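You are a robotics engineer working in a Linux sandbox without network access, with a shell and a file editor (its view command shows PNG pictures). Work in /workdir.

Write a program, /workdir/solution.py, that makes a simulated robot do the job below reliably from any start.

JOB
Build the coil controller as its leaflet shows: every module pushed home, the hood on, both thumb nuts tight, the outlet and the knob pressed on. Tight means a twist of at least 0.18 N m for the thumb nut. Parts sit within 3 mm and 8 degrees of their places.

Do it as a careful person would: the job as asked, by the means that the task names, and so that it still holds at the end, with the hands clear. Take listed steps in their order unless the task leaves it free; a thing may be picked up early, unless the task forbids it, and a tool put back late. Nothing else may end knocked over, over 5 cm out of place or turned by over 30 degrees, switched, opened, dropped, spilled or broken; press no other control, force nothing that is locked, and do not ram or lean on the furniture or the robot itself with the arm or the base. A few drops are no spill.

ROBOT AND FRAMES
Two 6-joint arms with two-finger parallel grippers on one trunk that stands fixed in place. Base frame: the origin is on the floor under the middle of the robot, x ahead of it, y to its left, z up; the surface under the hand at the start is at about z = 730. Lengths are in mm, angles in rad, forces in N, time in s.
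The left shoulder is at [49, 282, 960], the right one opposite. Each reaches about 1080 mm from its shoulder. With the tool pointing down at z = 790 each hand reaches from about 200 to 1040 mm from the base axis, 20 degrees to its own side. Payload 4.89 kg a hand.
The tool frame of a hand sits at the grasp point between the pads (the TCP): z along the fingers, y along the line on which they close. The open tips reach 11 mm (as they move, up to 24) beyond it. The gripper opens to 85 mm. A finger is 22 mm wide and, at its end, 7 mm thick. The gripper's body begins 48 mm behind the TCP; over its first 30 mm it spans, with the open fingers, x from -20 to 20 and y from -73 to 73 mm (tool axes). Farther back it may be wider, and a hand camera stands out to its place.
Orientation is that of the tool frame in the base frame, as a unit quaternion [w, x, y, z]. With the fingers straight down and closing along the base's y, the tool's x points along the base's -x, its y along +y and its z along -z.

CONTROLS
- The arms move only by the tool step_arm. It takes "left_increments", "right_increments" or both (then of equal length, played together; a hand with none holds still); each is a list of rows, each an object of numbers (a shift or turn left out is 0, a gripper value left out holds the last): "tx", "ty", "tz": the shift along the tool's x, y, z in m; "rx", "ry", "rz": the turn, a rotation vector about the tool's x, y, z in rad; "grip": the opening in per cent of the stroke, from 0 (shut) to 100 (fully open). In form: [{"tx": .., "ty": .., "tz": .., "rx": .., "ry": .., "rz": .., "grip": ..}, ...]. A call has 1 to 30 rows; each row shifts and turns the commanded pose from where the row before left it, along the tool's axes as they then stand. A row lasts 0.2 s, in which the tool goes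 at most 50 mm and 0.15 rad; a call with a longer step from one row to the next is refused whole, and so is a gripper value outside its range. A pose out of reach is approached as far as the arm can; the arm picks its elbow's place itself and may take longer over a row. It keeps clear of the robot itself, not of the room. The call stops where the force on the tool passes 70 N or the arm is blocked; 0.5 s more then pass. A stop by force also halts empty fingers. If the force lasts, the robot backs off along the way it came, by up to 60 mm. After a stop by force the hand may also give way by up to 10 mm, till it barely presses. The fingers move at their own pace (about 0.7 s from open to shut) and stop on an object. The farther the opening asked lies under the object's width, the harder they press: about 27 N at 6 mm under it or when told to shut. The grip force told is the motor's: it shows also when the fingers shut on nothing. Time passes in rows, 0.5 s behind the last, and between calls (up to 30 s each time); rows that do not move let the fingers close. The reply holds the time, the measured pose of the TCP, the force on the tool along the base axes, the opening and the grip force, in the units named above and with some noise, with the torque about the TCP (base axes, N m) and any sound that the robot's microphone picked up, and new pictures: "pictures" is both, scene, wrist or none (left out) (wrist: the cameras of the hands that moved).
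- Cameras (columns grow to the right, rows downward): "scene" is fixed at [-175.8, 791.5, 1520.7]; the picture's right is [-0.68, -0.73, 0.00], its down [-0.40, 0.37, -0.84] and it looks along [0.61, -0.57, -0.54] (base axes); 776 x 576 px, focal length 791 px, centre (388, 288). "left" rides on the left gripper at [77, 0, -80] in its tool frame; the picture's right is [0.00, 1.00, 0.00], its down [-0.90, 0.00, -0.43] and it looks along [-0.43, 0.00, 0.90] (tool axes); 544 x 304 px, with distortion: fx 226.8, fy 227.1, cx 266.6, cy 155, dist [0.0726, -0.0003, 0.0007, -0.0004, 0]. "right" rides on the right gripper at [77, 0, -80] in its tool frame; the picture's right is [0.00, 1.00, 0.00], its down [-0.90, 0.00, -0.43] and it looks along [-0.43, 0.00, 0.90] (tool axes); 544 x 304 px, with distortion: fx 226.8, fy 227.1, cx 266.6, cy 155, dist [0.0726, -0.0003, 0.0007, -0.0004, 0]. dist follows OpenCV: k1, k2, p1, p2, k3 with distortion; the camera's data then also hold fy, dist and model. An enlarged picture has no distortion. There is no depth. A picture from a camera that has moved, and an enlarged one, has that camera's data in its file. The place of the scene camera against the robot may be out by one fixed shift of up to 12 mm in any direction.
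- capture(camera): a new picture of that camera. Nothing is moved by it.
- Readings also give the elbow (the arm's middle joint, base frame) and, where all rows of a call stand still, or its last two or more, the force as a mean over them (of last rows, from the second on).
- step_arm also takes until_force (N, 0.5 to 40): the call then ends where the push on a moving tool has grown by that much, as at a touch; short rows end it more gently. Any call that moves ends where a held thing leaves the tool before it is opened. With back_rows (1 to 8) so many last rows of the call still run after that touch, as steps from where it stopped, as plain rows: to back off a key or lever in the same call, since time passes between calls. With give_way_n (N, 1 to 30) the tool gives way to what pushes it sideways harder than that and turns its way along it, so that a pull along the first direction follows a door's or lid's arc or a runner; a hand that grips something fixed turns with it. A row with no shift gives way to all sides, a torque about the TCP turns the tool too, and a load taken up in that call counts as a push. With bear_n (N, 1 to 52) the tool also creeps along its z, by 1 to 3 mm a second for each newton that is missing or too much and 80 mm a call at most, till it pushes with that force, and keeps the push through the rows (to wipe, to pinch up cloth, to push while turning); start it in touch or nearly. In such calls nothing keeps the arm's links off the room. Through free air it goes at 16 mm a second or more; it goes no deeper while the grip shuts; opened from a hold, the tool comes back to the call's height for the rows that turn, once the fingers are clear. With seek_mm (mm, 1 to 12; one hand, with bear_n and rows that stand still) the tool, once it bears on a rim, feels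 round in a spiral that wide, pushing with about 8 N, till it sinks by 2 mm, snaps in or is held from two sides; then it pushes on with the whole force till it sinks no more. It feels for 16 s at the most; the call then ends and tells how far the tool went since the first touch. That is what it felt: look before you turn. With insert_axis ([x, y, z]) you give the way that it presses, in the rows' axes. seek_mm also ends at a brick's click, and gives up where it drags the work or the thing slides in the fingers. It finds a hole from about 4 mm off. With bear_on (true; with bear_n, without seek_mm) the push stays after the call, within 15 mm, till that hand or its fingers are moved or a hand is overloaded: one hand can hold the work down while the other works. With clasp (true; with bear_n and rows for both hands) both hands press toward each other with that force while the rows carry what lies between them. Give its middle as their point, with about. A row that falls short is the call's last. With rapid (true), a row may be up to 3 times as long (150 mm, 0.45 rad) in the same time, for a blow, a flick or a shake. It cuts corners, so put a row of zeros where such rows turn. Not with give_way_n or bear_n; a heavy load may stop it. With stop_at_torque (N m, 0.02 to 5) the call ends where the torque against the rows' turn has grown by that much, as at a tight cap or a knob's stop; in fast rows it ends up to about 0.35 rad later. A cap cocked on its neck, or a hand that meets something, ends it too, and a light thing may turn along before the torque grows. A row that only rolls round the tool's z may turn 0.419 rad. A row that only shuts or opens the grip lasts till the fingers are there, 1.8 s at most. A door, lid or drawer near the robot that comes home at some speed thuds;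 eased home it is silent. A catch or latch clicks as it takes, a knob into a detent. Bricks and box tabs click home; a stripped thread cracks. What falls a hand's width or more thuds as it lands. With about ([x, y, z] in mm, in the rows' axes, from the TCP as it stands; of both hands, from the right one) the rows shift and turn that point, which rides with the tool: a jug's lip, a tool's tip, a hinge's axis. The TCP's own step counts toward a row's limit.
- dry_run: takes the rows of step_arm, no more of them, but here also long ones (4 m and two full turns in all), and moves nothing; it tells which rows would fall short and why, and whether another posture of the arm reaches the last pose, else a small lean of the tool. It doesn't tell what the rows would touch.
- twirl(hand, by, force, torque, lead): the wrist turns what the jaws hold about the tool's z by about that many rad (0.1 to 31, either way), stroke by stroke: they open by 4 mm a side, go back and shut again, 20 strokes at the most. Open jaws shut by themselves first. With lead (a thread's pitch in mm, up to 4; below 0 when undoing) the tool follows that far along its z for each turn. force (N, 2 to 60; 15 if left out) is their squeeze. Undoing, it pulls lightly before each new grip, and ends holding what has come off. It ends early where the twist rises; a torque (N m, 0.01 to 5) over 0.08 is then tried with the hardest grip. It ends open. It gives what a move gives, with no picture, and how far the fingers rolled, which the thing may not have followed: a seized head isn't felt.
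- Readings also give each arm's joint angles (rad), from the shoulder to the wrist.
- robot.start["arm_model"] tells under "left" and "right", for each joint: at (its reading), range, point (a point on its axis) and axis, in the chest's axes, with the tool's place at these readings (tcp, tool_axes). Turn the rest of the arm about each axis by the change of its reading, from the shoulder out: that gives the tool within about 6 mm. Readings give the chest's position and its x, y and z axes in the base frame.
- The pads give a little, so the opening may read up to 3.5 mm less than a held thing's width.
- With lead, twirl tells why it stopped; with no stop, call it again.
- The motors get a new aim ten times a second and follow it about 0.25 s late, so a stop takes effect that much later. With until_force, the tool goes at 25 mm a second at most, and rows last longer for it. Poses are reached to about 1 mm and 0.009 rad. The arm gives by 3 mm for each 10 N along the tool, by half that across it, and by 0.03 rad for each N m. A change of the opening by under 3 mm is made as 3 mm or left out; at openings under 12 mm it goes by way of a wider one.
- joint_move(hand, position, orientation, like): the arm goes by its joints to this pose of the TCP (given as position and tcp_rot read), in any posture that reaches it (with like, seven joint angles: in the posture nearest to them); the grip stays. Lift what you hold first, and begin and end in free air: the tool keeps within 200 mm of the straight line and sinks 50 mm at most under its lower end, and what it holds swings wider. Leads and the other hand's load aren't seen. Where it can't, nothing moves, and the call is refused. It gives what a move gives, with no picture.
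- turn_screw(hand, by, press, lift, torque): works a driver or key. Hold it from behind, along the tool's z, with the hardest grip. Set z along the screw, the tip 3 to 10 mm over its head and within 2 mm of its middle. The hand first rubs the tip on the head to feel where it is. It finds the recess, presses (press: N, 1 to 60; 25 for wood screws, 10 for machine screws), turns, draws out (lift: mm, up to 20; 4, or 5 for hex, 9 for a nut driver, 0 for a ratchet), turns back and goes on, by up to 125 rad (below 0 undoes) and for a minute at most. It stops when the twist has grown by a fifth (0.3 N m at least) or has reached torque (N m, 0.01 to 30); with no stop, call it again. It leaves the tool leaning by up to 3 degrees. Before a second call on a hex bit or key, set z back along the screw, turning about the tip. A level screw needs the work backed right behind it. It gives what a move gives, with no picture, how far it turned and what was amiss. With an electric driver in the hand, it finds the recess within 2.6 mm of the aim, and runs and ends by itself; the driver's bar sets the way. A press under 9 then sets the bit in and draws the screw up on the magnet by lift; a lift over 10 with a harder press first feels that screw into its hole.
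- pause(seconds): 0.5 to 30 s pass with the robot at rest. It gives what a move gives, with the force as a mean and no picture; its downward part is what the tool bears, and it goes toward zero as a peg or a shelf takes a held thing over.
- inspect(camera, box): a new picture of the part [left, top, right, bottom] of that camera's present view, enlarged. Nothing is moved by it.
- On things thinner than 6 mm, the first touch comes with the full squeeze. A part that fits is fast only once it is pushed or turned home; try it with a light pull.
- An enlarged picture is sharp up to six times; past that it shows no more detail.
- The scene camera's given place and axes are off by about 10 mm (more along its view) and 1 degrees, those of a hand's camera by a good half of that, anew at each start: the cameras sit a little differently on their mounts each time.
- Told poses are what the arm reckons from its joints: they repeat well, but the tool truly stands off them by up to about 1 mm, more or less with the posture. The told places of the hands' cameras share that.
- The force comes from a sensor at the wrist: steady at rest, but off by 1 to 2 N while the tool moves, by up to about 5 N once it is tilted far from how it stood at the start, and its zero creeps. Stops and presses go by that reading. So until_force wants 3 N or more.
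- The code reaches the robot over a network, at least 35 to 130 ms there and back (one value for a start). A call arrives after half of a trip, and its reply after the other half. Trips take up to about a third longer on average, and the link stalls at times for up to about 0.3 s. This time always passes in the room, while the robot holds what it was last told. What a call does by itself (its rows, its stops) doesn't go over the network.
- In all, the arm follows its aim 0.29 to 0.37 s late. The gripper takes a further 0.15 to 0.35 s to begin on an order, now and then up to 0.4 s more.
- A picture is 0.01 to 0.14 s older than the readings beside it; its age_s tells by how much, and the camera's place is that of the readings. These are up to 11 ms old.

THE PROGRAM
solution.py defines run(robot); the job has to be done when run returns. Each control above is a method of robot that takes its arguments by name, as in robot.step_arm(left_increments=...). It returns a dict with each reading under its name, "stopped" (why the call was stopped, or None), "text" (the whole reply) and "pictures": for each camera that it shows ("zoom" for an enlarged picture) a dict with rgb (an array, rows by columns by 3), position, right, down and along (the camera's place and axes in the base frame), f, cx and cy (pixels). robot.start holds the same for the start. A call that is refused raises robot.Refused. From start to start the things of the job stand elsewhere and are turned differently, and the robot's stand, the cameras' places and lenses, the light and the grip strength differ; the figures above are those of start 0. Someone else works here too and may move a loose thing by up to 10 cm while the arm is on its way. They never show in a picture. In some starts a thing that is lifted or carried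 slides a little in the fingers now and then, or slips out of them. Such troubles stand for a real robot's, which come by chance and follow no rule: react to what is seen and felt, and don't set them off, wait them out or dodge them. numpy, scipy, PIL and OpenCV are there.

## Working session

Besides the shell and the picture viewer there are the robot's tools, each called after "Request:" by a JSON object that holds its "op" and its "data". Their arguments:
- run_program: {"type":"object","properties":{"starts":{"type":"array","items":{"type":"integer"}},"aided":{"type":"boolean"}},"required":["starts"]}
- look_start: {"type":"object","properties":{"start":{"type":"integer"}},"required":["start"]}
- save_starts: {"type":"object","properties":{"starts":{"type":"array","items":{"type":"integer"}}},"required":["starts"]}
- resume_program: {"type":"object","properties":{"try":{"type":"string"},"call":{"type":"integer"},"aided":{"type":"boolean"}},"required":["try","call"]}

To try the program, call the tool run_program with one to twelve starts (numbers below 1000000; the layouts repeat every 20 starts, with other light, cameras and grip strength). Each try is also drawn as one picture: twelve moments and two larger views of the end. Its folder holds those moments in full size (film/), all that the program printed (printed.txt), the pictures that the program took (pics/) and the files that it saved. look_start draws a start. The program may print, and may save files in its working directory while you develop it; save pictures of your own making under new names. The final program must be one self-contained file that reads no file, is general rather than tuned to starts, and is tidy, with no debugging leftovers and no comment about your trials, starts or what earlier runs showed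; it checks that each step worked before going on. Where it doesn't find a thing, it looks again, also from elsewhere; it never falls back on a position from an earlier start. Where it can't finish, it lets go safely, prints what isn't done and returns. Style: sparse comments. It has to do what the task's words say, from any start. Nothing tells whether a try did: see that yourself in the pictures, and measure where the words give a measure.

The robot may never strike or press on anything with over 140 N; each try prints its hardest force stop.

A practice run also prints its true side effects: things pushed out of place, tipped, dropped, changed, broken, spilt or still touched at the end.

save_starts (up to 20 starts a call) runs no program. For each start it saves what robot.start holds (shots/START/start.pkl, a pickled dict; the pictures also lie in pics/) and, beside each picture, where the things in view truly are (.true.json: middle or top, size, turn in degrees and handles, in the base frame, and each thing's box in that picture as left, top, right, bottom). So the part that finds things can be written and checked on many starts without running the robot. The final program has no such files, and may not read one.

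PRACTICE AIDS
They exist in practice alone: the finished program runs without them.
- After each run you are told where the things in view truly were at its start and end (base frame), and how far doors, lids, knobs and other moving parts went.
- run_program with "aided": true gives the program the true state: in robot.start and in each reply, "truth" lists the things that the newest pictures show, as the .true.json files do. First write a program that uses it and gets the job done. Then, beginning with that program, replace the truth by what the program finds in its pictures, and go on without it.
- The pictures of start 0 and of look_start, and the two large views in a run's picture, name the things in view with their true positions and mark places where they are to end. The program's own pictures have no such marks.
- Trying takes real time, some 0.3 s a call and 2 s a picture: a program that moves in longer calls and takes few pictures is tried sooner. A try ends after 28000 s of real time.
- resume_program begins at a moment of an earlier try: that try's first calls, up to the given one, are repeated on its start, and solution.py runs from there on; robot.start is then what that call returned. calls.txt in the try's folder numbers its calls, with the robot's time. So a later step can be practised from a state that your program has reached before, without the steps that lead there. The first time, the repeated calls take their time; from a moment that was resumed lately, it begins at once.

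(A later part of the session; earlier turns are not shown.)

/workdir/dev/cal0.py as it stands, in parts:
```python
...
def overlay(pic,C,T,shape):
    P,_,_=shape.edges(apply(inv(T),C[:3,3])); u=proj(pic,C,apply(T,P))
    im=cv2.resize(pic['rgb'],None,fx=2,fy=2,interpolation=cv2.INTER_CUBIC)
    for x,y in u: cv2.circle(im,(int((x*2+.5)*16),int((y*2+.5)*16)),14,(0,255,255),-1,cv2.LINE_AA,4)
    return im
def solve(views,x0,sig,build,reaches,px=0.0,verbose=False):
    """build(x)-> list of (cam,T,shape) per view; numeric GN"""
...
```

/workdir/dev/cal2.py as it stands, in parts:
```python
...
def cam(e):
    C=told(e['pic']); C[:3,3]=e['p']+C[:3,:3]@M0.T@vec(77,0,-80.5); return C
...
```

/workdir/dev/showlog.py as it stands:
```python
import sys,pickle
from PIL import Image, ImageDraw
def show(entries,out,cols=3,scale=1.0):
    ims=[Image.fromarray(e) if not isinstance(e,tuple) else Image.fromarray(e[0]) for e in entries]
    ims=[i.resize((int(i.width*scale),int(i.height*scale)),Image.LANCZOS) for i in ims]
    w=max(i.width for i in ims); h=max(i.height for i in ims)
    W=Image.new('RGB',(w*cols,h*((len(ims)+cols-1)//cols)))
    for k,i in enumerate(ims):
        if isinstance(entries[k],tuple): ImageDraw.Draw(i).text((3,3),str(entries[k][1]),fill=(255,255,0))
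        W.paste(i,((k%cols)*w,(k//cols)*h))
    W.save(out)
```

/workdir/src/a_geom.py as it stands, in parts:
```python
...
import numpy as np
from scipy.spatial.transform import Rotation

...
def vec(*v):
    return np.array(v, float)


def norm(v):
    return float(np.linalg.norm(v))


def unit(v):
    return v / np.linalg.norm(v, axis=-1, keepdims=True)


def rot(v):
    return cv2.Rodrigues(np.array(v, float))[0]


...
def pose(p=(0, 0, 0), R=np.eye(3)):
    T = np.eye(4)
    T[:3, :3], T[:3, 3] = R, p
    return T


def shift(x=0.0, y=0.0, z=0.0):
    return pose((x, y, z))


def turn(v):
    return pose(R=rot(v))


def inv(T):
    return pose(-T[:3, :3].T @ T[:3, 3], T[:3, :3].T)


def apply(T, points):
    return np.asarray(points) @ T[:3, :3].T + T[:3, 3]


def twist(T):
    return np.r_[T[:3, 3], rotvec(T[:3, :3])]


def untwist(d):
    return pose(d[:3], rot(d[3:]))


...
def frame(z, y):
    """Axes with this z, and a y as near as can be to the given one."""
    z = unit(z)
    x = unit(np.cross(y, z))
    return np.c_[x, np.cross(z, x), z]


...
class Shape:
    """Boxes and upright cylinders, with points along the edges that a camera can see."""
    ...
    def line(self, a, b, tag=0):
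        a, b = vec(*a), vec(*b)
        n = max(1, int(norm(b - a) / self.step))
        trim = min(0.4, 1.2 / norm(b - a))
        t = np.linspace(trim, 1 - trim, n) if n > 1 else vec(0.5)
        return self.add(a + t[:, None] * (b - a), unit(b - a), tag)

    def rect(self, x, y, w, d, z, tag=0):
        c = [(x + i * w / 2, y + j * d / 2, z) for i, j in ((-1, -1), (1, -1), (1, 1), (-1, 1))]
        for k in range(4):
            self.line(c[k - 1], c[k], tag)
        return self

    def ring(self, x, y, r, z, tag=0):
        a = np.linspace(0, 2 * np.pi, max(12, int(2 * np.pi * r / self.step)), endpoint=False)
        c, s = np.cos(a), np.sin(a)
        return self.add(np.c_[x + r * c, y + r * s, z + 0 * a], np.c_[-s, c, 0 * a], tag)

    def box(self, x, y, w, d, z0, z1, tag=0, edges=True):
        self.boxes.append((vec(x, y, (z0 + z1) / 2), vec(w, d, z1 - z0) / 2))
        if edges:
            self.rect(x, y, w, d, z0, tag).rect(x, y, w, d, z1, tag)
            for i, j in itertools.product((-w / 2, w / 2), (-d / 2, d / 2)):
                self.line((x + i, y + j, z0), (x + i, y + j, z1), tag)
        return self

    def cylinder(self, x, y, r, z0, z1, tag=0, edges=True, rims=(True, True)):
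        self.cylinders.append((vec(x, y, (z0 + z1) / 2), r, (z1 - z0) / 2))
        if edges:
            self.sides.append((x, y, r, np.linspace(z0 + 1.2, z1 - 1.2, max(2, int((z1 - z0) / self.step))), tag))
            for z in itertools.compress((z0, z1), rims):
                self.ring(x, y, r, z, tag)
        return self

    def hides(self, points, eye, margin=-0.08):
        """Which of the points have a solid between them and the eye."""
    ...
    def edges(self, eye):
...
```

```bash
cd /workdir; D=$(ls -d runs/* | tail -1); echo $D; grep -E 'TOUCH|BEAR|grip' $D/log.txt | cut -c1-220; python3 - <<E
import sys,pickle; sys.path.insert(0,'dev')
from showlog import show
A=pickle.load(open('$D/log.pkl','rb'))
show([e['pic']['rgb'] for e in A],'/tmp/a.png',3)
E
```

```text
runs/007_start4
left grip 0 -> 27.9 36.6 [-0.4  0.2  0.4] [607.8 375.1 784. ] 8.2
  TOUCH 0 2 base z [ 0.093  1.4   12.8  ] [ 0.  -0.8 -0.4] [-0.02, -0.09, -0.02] ["stopped in row 3 (left hand): the force on the tool changed by as much as was asked; the commanded pose now lies on the row's line, as fa
  TOUCH 0 1.5 base z [ 0.093  1.622 13.2  ] [0.9 0.  0.4] [-0.07, -0.05, 0.04] ["stopped in row 2 (left hand): the force on the tool changed by as much as was asked; the commanded pose now lies on the row's line, as far 
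  TOUCH 0 1 base z [ 0.223  0.146 11.7  ] [ 2.1 -0.7 -0.1] [-0.07, -0.21, 0.06] ["stopped in row 4 (left hand): the force on the tool changed by as much as was asked; the commanded pose now lies on the row's line, as far
  TOUCH 1.5 0 base z [-0.123 -0.5   12.8  ] [-3.2  1.2  0.8] [0.04, 0.09, 0.04] ["stopped in row 3 (left hand): the force on the tool changed by as much as was asked; the commanded pose now lies on the row's line, as far
  TOUCH 1 0 base z [ 1.223  0.568 11.7  ] [-3.8 -1.1  1.2] [0.04, 0.16, -0.08] ["stopped in row 5 (left hand): the force on the tool changed by as much as was asked; the commanded pose now lies on the row's line, as far 
  TOUCH 0 0.5 base z [ 1.007  0.815 12.201] [ 0.4 -0.4  0. ] [-0.04, -0.09, -0.06] ["stopped in row 4 (left hand): the force on the tool changed by as much as was asked; the commanded pose now lies on the row's line, as 
  TOUCH 0 0 base z [ 0.046  0.061 12.5  ] [ 3.7  0.3 -0.3] [0.01, -0.24, 0.0] ["stopped in row 4 (left hand): the force on the tool changed by as much as was asked; the commanded pose now lies on the row's line, as far a
  BEAR 6 [-0.1 -0.  12. ] [4.2 0.4 5.3] 27.9 []
  BEAR 10 [-0.154  0.254 10.   ] [3.5 1.  8.5] 27.9 []
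  BEAR 15 [0.046 0.154 8.8  ] [ 2.2  1.3 13.5] 27.9 []
  BEAR 20 [-0.054  0.054  4.9  ] [ 1.4  4.  18.2] 27.9 ['heard: snap']
  BEAR 25 [-0.054  0.054  4.9  ] [-0.3  5.1 24.5] 27.9 []
  BEAR 30 [-0.054 -0.046  4.9  ] [-2.3  5.6 30.9] 27.9 []
left grip 38 -> 38.0 0.0 [-0.4 -0.2 -0.1] [690.8 122.1 793.9] 65.9
left grip 0 -> 20.0 36.8 [-0.3 -0.1  0.1] [667.5 384.5 783.7] 74.8
  TOUCH 0 1.5 base z [-0.119  2.106  9.699] [-0.2 -0.3  0. ] [0.01, -0.06, 0.0] ["stopped in row 5 (left hand): the force on the tool changed by as much as was asked; the commanded pose now lies on the row's line, as far
  TOUCH 0 1 base z [0.228 0.553 8.498] [-0.1 -0.4  0.5] [0.0, -0.03, -0.01] ["stopped in row 6 (left hand): the force on the tool changed by as much as was asked; the commanded pose now lies on the row's line, as far alo
  TOUCH 1 0 base z [ 0.281 -0.294  7.799] [-0.3 -0.4  0.9] [0.06, -0.05, 0.01] ["stopped in row 7 (left hand): the force on the tool changed by as much as was asked; the commanded pose now lies on the row's line, as far 
  TOUCH 0 0.5 base z [0.234 0.953 8.998] [ 0.4 -0.4 -0.1] [0.01, -0.15, 0.01] ["stopped in row 6 (left hand): the force on the tool changed by as much as was asked; the commanded pose now lies on the row's line, as far a
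  TOUCH 0 0 base z [ 0.144 -0.476  7.995] [-0.3 -0.7  0.6] [0.09, -0.09, 0.03] ["stopped in row 6 (left hand): the force on the tool changed by as much as was asked; the commanded pose now lies on the row's line, as far 
  BEAR 6 [ 0.144 -0.376  7.495] [-1.5  0.1  5.8] 20.0 []
  BEAR 10 [ 0.344 -0.269  4.996] [-2.   0.5  8.3] 20.0 []
  BEAR 15 [ 0.09  -0.408  0.697] [-3.4  1.5 13.6] 20.0 ['heard: snap']
  BEAR 20 [ 0.19  -0.408  0.597] [-4.7  1.9 18.2] 20.0 []
  BEAR 25 [ 0.19  -0.508  0.597] [-6.3  2.5 24.6] 20.0 []
  BEAR 30 [ 0.243 -0.455  0.598] [-7.8  3.1 31.5] 20.0 []
left grip 30 -> 30.4 0.1 [-0.6 -0.5 -0.1] [628.3 132.9 788.6] 123.6
```

View /tmp/a.png

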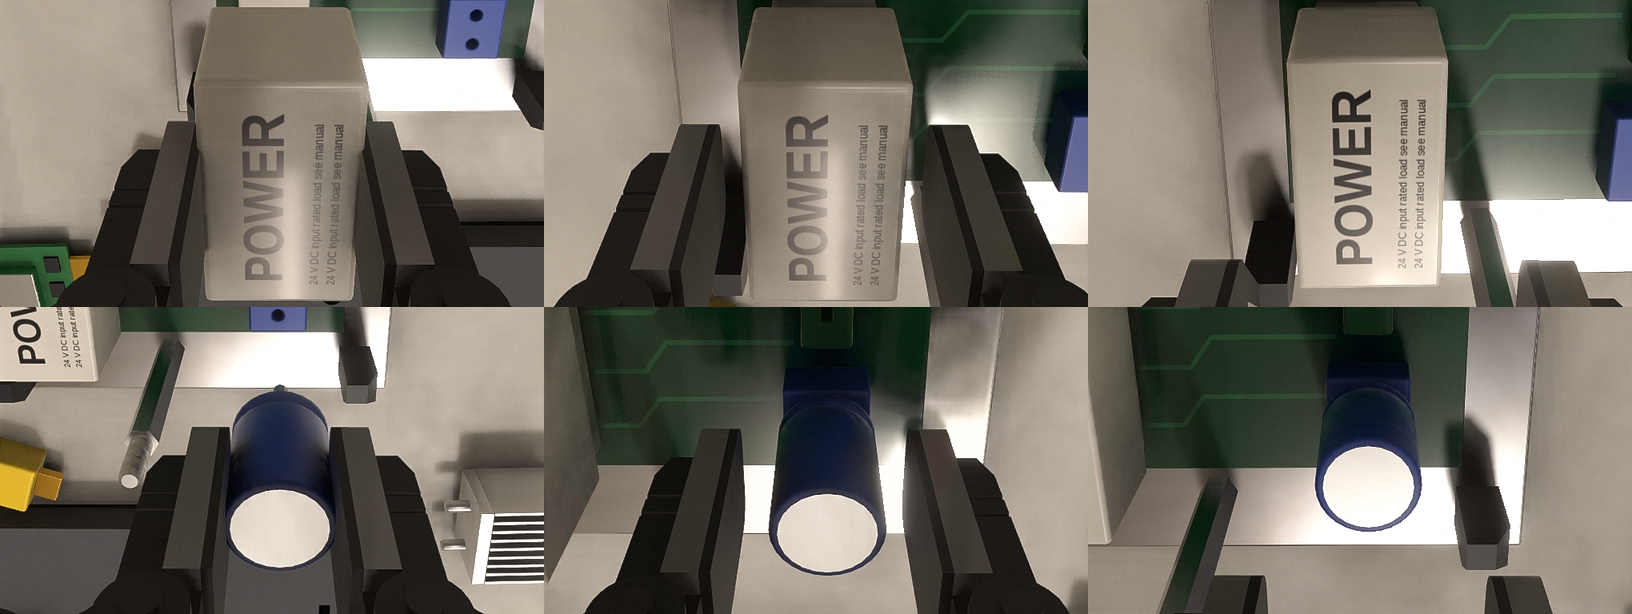

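```bash
cd /workdir; D=runs/007_start4; head -9 $D/log.txt | cut -c1-170; grep TOUCH $D/log.txt | head -1 | cut -c80-600; cat > /tmp/t.py <<'E'
import sys; sys.path.insert(0,'/workdir/dev')
from cal2 import *
EA=untwist(vec(-1.348,-0.23,3.3,-0.003,-0.001,-0.001))
L=pickle.load(open('runs/007_start4/log.pkl','rb'))
ims=[]
for i,z in ((0,38.5),(0,42.5),(1,42.5)):
    e=L[i]; T=pose(e['p'],e['R'])@pose((0,0,z),np.diag([1.,-1,-1]))
    ims.append(overlay(e['pic'],cam(e)@EA,T,Shape().box(0,0,48,28,0,31))[:,200:900])
show(ims,'/tmp/a.png',3,.7)
E
python3 /tmp/t.py
```

```text
left go [608.  375.  824.5] err [ 0.1  0.3 -0.5] [ 2.829  5.658 -5.658] None 3.5 [ 0.2 -0.2 -0.6] 42.4
left go [608.  375.  784.5] err [0.  0.2 0.3] [-1.414 -4.243  2.829] None 5.2 [-0.2 -0.6  0. ] 42.4
left go [608.  375.  784.5] err [-0.1  0.2  0.4] [-1.414 -4.243  2.829] None 6.5 [-0.2 -0.7  0.1] 42.4
left grip 0 -> 27.9 36.6 [-0.4  0.2  0.4] [607.8 375.1 784. ] 8.2
left go [608.  375.  804.5] err [ 0.5 -0.1  0.3] [1.414 4.243 2.829] None 10.3 [ 0.   0.  -1.3] 27.9
left go [691. 122. 860.] err [-1.  -0.6 -0.4] [ 1.414  1.414 -5.658] None 13.1 [-0.2 -0.1 -0.9] 27.9
left go [690.8 124.1 802. ] err [-0.1  0.4  0.8] [1.414 1.414 2.829] None 14.7 [-0.6  0.1  0.5] 27.9
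left go [690.8 124.1 802. ] err [ 0.2 -0.3  0.2] [-0.    -2.829  2.829] None 16.0 [ 0.5 -0.5  1.9] 27.9
left go [690.8 124.1 788. ] err [ 0.2 -0.6 13.8] [-1.414 -1.414  2.829] stopped in row 3 (left hand): the force on the tool changed by as much as was asked; the commanded
] ["stopped in row 3 (left hand): the force on the tool changed by as much as was asked; the commanded pose now lies on the row's line, as far along as the tool got"]
```

View /tmp/a.png

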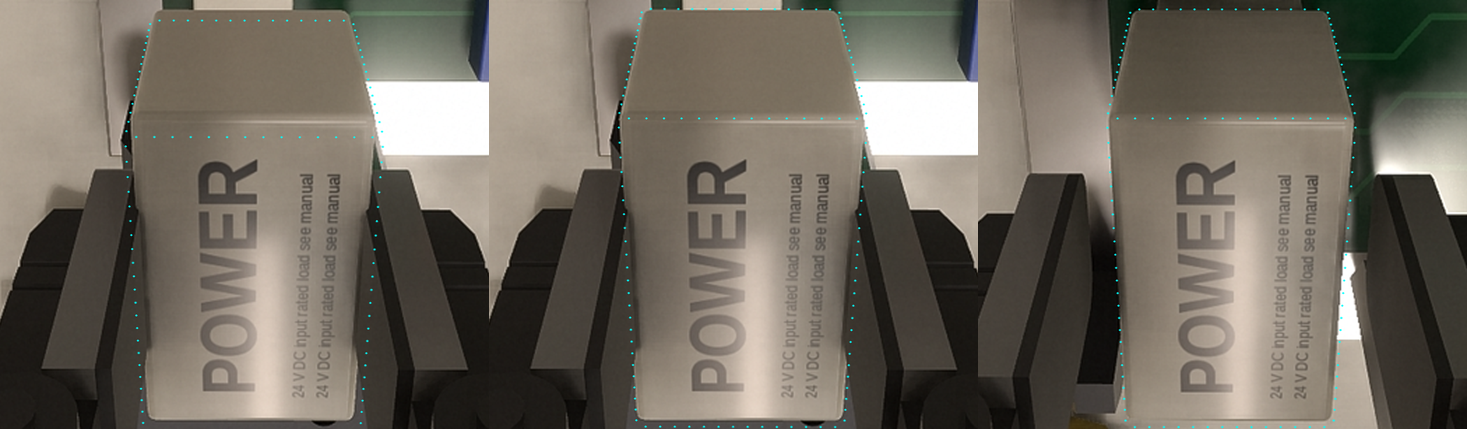

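```bash
cd /workdir; cat > src/b_vision.py <<'E'
# ---------------------------------------------------------------- pictures

MOUNT = pose((77, 0, -80.5), frame(vec(-0.4305, 0, 0.9026), vec(-0.9026, 0, -0.4305)))
BINS = 8


def tip(gap):
    """How far the finger tips reach beyond the TCP."""
    return float(np.interp(gap, (0, 15, 28, 40, 55, 70, 85), (24.2, 24.2, 23.5, 22.3, 19.7, 16.1, 10.6)))


def gripper(gap, shut=None):
    """The hand as solids; with shut, also the room that the fingers sweep to get there."""
    shut = gap if shut is None else shut
    g, t, s = gap / 2, tip(gap), Shape()
    for side in (-1, 1):
        for half, y0, y1, z0, z1 in ((11, shut / 2, g + 7, t - 38, tip(shut)), (11, g + 7, g + 13.5, t - 40, t - 6),
                                     (14, g - 2, g + 32, t - 56, t - 39), (20, 0, 55 + g / 2.4, -70, t - 56)):
            s.box(0, side * (y0 + y1) / 2, 2 * half, y1 - y0, z0, z1, edges=False)
    s.box(0, 0, 40, 148, -100, -62, edges=False).box(-44, 0, 28, 36, -130, -76, edges=False)
    return s.cylinder(0, 0, 42, -260, -86, edges=False).box(80, 0, 44, 44, -125, -76, edges=False)


def fingers(gap):
    """The part of the hand that its own camera sees."""
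    g, t, s = gap / 2, tip(gap), Shape()
    for side in (-1, 1):
        for half, y0, y1, z0, z1 in ((11, g, g + 7, t - 38, t), (11, g + 7, g + 14, t - 40, t - 5),
                                     (15, g - 1, g + 33, t - 70, t - 38)):
            s.box(0, side * (y0 + y1) / 2, 2 * half, y1 - y0, z0, z1, edges=False)
    return s


class View:
    """An undistorted picture from a hand's camera."""

    def __init__(self, rgb, focal, centre, tool, hand, gap):
        self.rgb, self.focal, self.centre, self.tool, self.hand = rgb, focal, centre, tool, hand
        self.size = vec(rgb.shape[1], rgb.shape[0])
        self.blockers = [(fingers(gap), tool)]
        self.smooth = cv2.GaussianBlur(rgb.astype(np.float32), (0, 0), 0.9)
        gx, gy = (cv2.Sobel(self.smooth, -1, *d, scale=1 / 8) for d in ((1, 0), (0, 1)))
        self.tensor = np.dstack([(gx * gx).sum(2), (gx * gy).sum(2), (gy * gy).sum(2)])
        self.grain = max(0.5, float(np.sqrt(np.percentile(self.tensor[..., 0] + self.tensor[..., 2], 35))))
        self.maps = {}

    @property
    def camera(self):
        return self.tool @ self.hand.mount

    @property
    def eye(self):
        return self.camera[:3, 3]

    def project(self, points, camera=None):
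        q = apply(inv(self.camera if camera is None else camera), points)
        return q[..., :2] / np.maximum(q[..., 2:], 1e-3) * self.focal + self.centre

    def at_height(self, uv, z):
        q = (np.asarray(uv, float) - self.centre) / self.focal
        ray = np.concatenate([q, np.ones_like(q[..., :1])], -1) @ self.camera[:3, :3].T
        return self.eye + ray * (z - self.eye[2]) / np.minimum(ray[..., 2:], -1e-3)

    def scale(self, point):
        """Pixels to a millimetre at this point."""
        return self.focal / max(apply(inv(self.camera), point)[2], 1.0)

    def shows(self, points, others=(), border=4):
        uv = self.project(points)
        seen = (uv > border).all(1) & (uv < self.size - 1 - border).all(1)
        for shape, T in (*self.blockers, *others):
            if seen.any():
                back = inv(T)
                seen[seen] = ~shape.hides(apply(back, points[seen]), apply(back, self.eye), 0.0)
        return seen

    def outline(self, shape, T, others=()):
        """The edge points of a shape in view: where on the shape, where in the picture, normals and tags."""
        points, tangents, tags = shape.edges(apply(inv(T), self.eye))
        world = apply(T, points)
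        uv = self.project(world)
        along = self.project(apply(T, points + 0.1 * tangents)) - uv
        seen = self.shows(world, others) & (np.linalg.norm(along, axis=1) > 0.025 * self.scale(T[:3, 3]))
        along = unit(along[seen])
        return points[seen], uv[seen], np.c_[-along[:, 1], along[:, 0]], tags[seen]

    def sure(self, strength):
        """From 0 to 1: how surely a gradient is an edge and not grain."""
        return strength ** 2 / (strength ** 2 + (1.2 + 1.6 * self.grain) ** 2)

    def edge_near(self, uv, normals, reach):
        """Distance along each normal to the best edge within reach, and how sure that edge is."""
        steps = np.arange(-np.ceil(reach) - 1, np.ceil(reach) + 2)
        nx, ny = normals[:, :1], normals[:, 1:]
        J = 0
        for k in (-2, 0, 2):
            x, y = uv[:, :1] + steps * nx + k * ny, uv[:, 1:] + steps * ny - k * nx
            J = J + cv2.remap(self.tensor, x.astype(np.float32), y.astype(np.float32), cv2.INTER_LINEAR) / 3
        across = np.maximum(J[..., 0] * nx ** 2 + 2 * J[..., 1] * nx * ny + J[..., 2] * ny ** 2, 0)
        g = np.sqrt(across)
        clean = np.maximum(g - np.sqrt(np.maximum(J[..., 0] + J[..., 2] - across, 0)), 0)[:, 1:-1]
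        clean *= (g[:, 1:-1] >= g[:, 2:]) & (g[:, 1:-1] > g[:, :-2])
        worth = self.sure(clean) * (1 + 0.25 * np.log1p(clean)) * np.exp(-0.5 * (steps[1:-1] / (0.8 * reach)) ** 2)
        i, k = np.arange(len(uv)), np.argmax(worth, 1)
        a, b, c = g[i, k], g[i, k + 1], g[i, k + 2]
        return steps[k + 1] + np.clip(0.5 * (a - c) / np.minimum(a - 2 * b + c, -1e-6), -1, 1), self.sure(clean[i, k])

    def edge_maps(self, slack):
        """For each edge direction: how near every pixel is to such an edge."""
        if slack not in self.maps:
            J, maps = self.tensor, []
            x, y = np.meshgrid(*(np.arange(n, dtype=np.float32) for n in self.size.astype(int)))
            for a in np.arange(BINS) * np.pi / BINS:
                c, s = np.float32(np.cos(a)), np.float32(np.sin(a))
                across = np.maximum(J[..., 0] * c * c + 2 * J[..., 1] * c * s + J[..., 2] * s * s, 0)
                g = np.sqrt(across)
                clean = np.maximum(g - np.sqrt(np.maximum(J[..., 0] + J[..., 2] - across, 0)), 0)
                for k in (-1, 1):
                    clean *= g >= cv2.remap(g, x + k * c, y + k * s, cv2.INTER_LINEAR)
                wide = cv2.dilate(self.sure(clean).astype(np.float32),
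                                  cv2.getStructuringElement(cv2.MORPH_ELLIPSE, (2 * slack + 1,) * 2))
                wide = cv2.GaussianBlur(wide, (0, 0), 0.3 + 0.5 * slack)
                maps.append(wide - 0.5 * cv2.blur(wide, (25, 25)))
            self.maps[slack] = maps
        return self.maps[slack]

    def votes(self, uv, normals, reach, slack):
        """The edge support of these points for every shift of them within reach."""
        if (slack, reach) not in self.maps:
            self.maps[slack, reach] = [np.pad(m, reach) for m in self.edge_maps(slack)]
        maps, side = self.maps[slack, reach], 2 * reach + 1
        bins = np.round(np.arctan2(normals[:, 1], normals[:, 0]) / np.pi * BINS).astype(int) % BINS
        total = np.zeros((side, side), np.float32)
        for (x, y), k in zip(np.round(uv).astype(int), bins):
            total += maps[k][y:y + side, x:x + side]
        return total / max(len(uv), 1)

    def best_shift(self, uv, normals, reach, slack):
        total = self.votes(uv, normals, reach, slack)
        y, x = np.unravel_index(np.argmax(total), total.shape)
        return vec(x, y) - reach, float(total[y, x])

    def colours(self, points):
        x, y = np.round(self.project(points)).astype(int).T
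        return self.smooth[np.clip(y, 0, int(self.size[1]) - 1), np.clip(x, 0, int(self.size[0]) - 1)]


# ---------------------------------------------------------------- fitting shapes to pictures

def snap(shape, T, view, reach, slack=2, others=(), level=False):
    """Slides the shape across the view, or level, to where its edges fit best."""
    points, uv, normals, _ = view.outline(shape, T, others)
    if len(points) < 8:
        return T, 0.0
    middle = apply(T, points.mean(0))
    move, score = view.best_shift(uv, normals, int(np.clip(np.ceil(reach * view.scale(middle) / 8) * 8, 8, 96)), slack)
    if level:
        return shift(*(view.at_height(view.project(middle) + move, middle[2]) - middle)) @ T, score
    return shift(*(view.camera[:3, :2] @ move / view.scale(middle))) @ T, score


def edge_rows(shape, T, view, reach, others=(), carrier=None):
    """For each edge point: its miss in pixels, how that changes with a twist of T, and a weight."""
    points, uv, normals, _ = view.outline(shape, T, others)
    if not len(points):
        return np.zeros(0), np.zeros((0, 6)), np.zeros(0), np.zeros(0)
    reach = max(2.0, reach * view.scale(T[:3, 3]))
    miss, weight = view.edge_near(uv, normals, reach)
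    local = inv(view.camera) @ T
    q = apply(local, points)
    g = np.c_[normals, -(normals * q[:, :2]).sum(1) / q[:, 2]] * view.focal / q[:, 2:]
    g = g @ local[:3, :3]
    return miss, np.c_[g, np.cross(points, g)], weight, np.full(len(miss), max(0.8, reach / 3))


def robust_step(miss, J, weight, width, stiffness, pull):
    step = np.zeros(J.shape[1])
    for k in (2, 1, 1, 1, 1):
        w = weight / (1 + ((miss - J @ step) / (k * width)) ** 2) ** 2 / (4 * width ** 2)
        step = np.linalg.solve(J.T @ (J * w[:, None]) + stiffness, J.T @ (w * miss) + stiffness @ pull)
    return step


def fit(shape, T, views, reaches=(2.5, 1.5, 1.0, 0.6, 0.4), loose=(5, 5, 5, 0.2, 0.2, 0.2), prior=None, others=()):
    """Draws the shape's edges onto those in the pictures; loose is how far it may leave the prior, in its own axes."""
    prior = T if prior is None else prior
    stiffness = np.diag(1 / np.array(loose, float) ** 2)
    for reach in reaches:
        rows = [np.concatenate(c) for c in zip(*(edge_rows(shape, T, v, reach, others) for v in views))]
        T = T @ untwist(robust_step(*rows, stiffness, twist(inv(T) @ prior)))
    return T


def support(shape, T, views, others=(), tag=None, slack=0.45):
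    """The share of the shape's edge points in view that lie on an edge."""
    total, count = 0.0, 0
    for view in views:
        _, uv, normals, tags = view.outline(shape, T, others)
        if tag is not None:
            uv, normals = uv[tags == tag], normals[tags == tag]
        if len(uv):
            width = max(1.0, slack * view.scale(T[:3, 3]))
            miss, weight = view.edge_near(uv, normals, max(2.0, 1.5 * width))
            total, count = total + (weight * np.exp(-0.5 * (miss / width) ** 2)).sum(), count + len(uv)
    return total / (count + 4)


def solve_mount(shape, T, views):
    """The camera's mount and the shape's pose that best explain views from several sides."""
    hand, seen = views[0].hand, []
    for view in views:
        P = snap(shape, snap(shape, T, view, 22, 3)[0], view, 4)[0]
        P = fit(shape, P, [view], (3, 2, 2, 1.5, 1, 1, 0.6, 0.5), (10, 10, 10, 0.03, 0.03, 0.03))
        if support(shape, P, [view]) > 0.45:
            miss, J, weight, width = edge_rows(shape, P, view, 0.5)
            w = weight / (1 + (miss / width) ** 2) ** 2
            spread = np.linalg.inv(J.T @ (J * w[:, None]) + 1e-3 * np.eye(6))
            spread += np.diag(vec(0.2, 0.2, 0.2, 0.001, 0.001, 0.001) ** 2)
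            seen.append((view.tool, inv(view.camera) @ P, np.linalg.cholesky(np.linalg.inv(spread)).T))

    def misses(x):
        mount, P = MOUNT @ untwist(x[:6]), T @ untwist(x[6:])
        rows = [root @ twist(inv(tool @ mount @ local) @ P) for tool, local, root in seen]
        return np.concatenate(rows + [x / (6, 6, 8, 0.012, 0.012, 0.012, 30, 30, 2, 0.003, 0.003, 0.1)])

    answer = least_squares(misses, np.zeros(12), loss='soft_l1', x_scale='jac')
    hand.mount = MOUNT @ untwist(answer.x[:6])
    return T @ untwist(answer.x[6:]), len(seen), float(np.sqrt(np.mean(answer.fun ** 2)))
E
sed -i 's/^from scipy.spatial.transform import Rotation/from scipy.optimize import least_squares\nfrom scipy.spatial.transform import Rotation/' src/a_geom.py
cat > dev/lib.py <<'E'
import sys,glob,pickle,time,types
sys.path.insert(0,'/workdir/dev')
exec(compile(''.join(open(f).read()+'\n\n' for f in sorted(glob.glob('/workdir/src/*.py'))),'src','exec'))
from showlog import show
np.set_printoptions(suppress=True,precision=3,linewidth=170)
def H(): return types.SimpleNamespace(mount=MOUNT.copy())
def mkview(e,hand):
    p=e['pic']; R=frame(p['along'],p['down'])@MOUNT[:3,:3].T
    return View(p['rgb'],p['f'],vec(p['cx'],p['cy']),pose(e['p'],R),hand,e['gap'])
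def overlay(view,*items,z=2,others=()):
    im=cv2.resize(view.rgb,None,fx=z,fy=z,interpolation=cv2.INTER_CUBIC)
    for shape,T in items:
        _,u,n,_=view.outline(shape,T,others)
        for (x,y),(a,b) in zip(u,n):
            f=lambda x,y:(int(((x+.5)*z-.5)*16),int(((y+.5)*z-.5)*16))
            cv2.line(im,f(x-b*.7,y+a*.7),f(x+b*.7,y-a*.7),(0,255,255),1,cv2.LINE_AA,4)
    return im
def up(x,y,z,yaw): return pose((x,y,z),rot(np.radians(yaw)*Z))
def load(r): return pickle.load(open(glob.glob(f'/workdir/runs/{r}*/log.pkl')[0],'rb'))
E
cat > /tmp/t.py <<'E'
import sys; sys.path.insert(0,'/workdir/dev')
from lib import *
s=Shape(2.5).rect(0,0,140,104,10.4); zt=21.6
for x,y,w,d in [(56,-30,14.7,14.7),(29,-30,19.8,13.8),(-12,-30,43.7,9.4),(-54,-30,20.6,17.6),(47,33,25.8,21.8),(8,33,31.8,21.8),(-42,33,43.8,21.8)]:
    s.box(x,y,w,d,10.4,zt,edges=False).rect(x,y,w,d,zt)
s.ring(56,-30,4,zt).rect(29,-30,11.8,4.3,zt).rect(-12,-30,33.1,3,zt)
for x,y,p,r in [(-54,-30,10,1.9),(47,33,13,2.3),(8,33,19,2.5),(-42,33,28,2.5)]:
    s.ring(x-p/2,y,r,zt).ring(x+p/2,y,r,zt)
out={}
for run,c in (('004_start4',(658,80)),('005_start4',(658,80)),('005_start5',(708,30))):
    L=load(run)
    for hand in ('left','right'):
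        h=H(); vs=[mkview(e,h) for e in L if e['tag']=='chassis' and e['hand']==hand][:8]
        if not vs: continue
        t=time.time(); T,n,r=solve_mount(s,up(*c,730,-90),vs)
        print(run,hand,twist(inv(MOUNT)@h.mount)*[1,1,1,1e3,1e3,1e3],twist(T@turn(np.pi/2*Z))*[1,1,1,1e3,1e3,1e3],n,round(r,2),[round(support(s,T,[v]),2) for v in vs],round(time.time()-t,1))
        out[run,hand]=h.mount,T
pickle.dump(out,open('/tmp/mounts.pkl','wb'))
E
python3 /tmp/t.py
```

```text
004_start4 left [-1.339 -0.104  3.217 -3.712 -1.236 -4.359] [658.074  80.222 729.307  -2.423   0.561   2.621] 8 0.38 [np.float64(0.94), np.float64(0.92), np.float64(0.87), np.float64(0.94), np.float64(0.94), np.float64(0.9), np.float64(0.94), np.float64(0.93)] 0.7
005_start4 left [-1.351 -0.016  3.169 -2.911 -1.787 -3.422] [657.965  80.139 729.311  -2.049   0.426   1.613] 4 0.43 [np.float64(0.94), np.float64(0.84), np.float64(0.93), np.float64(0.92)] 0.3
005_start4 right [-5.507  3.346  7.179  5.028 -3.09   1.676] [657.525  80.301 729.932  -2.129  -1.01    0.172] 4 0.39 [np.float64(0.95), np.float64(0.82), np.float64(0.93), np.float64(0.91)] 0.3
005_start5 left [ 4.321  1.912  3.064 -2.883 -3.929  1.654] [707.704  30.218 731.089  -0.479  -0.423  -1.096] 4 0.3 [np.float64(0.91), np.float64(0.78), np.float64(0.91), np.float64(0.91)] 0.3
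005_start5 right [-0.815  2.602  7.858  4.789 20.003 -5.281] [708.031  30.015 730.401  -1.555  -0.236  -0.291] 4 0.41 [np.float64(0.92), np.float64(0.81), np.float64(0.91), np.float64(0.9)] 0.3
```

```bash
cd /workdir; cat >> dev/lib.py <<'E'
def plane(view,T,xr,yr,s=3,grid=10,gamma=0.6):
    x,y=np.meshgrid(np.arange(*xr,1/s),np.arange(yr[1],yr[0],-1/s))
    u=view.project(apply(T,np.dstack([x,y,0*x]))).astype(np.float32)
    im=cv2.remap((255*(view.rgb/255.)**gamma).astype(np.uint8),u[...,0],u[...,1],cv2.INTER_CUBIC); o=im.copy()
    for v in range(-400,400,grid):
        a=int((v-xr[0])*s); b=int((yr[1]-v)*s)
        cv2.line(o,(a,0),(a,2000),(0,255,255),1); cv2.line(o,(0,b),(2000,b),(0,255,255),1)
    im=cv2.addWeighted(im,.8,o,.2,0)
    for v in range(-400,400,2*grid):
        cv2.putText(im,str(v),(int((v-xr[0])*s)-8,im.shape[0]-3),0,.35,(255,0,0)); cv2.putText(im,str(v),(0,int((yr[1]-v)*s)+3),0,.35,(255,0,0))
    return im
E
cat > /tmp/t.py <<'E'
import sys; sys.path.insert(0,'/workdir/dev')
from lib import *
M=pickle.load(open('/tmp/mounts.pkl','rb'))
B=load('005_start5'); h=H(); h.mount=M['005_start5','right'][0]
ims=[plane(mkview(B[46],h),up(766,-270,739+58,108),(-100,100),(-75,75),2.7)]
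T=up(766,-270,739,108)
ims.append(plane(mkview(B[44],h),T@shift(y=65)@turn(np.pi/2*X),(-100,100),(-10,100),2.7))
ims.append(plane(mkview(B[45],h),T@shift(y=16)@turn(np.pi/2*X),(-70,70),(40,100),3.9))
A=load('004_start4'); h=H(); h.mount,C=M['004_start4','left']
ims.append(plane(mkview(A[2],h),C@turn(np.pi/2*X),(-100,100),(-10,100),2.7))
ims.append(plane(mkview(A[0],h),C@shift(z=8),(-100,100),(-75,75),2.7))
ims.append(plane(mkview(A[2],h),C@shift(y=-60)@turn(np.pi/2*X),(-100,100),(-10,100),2.7))
show(ims,'/tmp/a.png',3)
E
python3 /tmp/t.py
```

```text
(no output)
```

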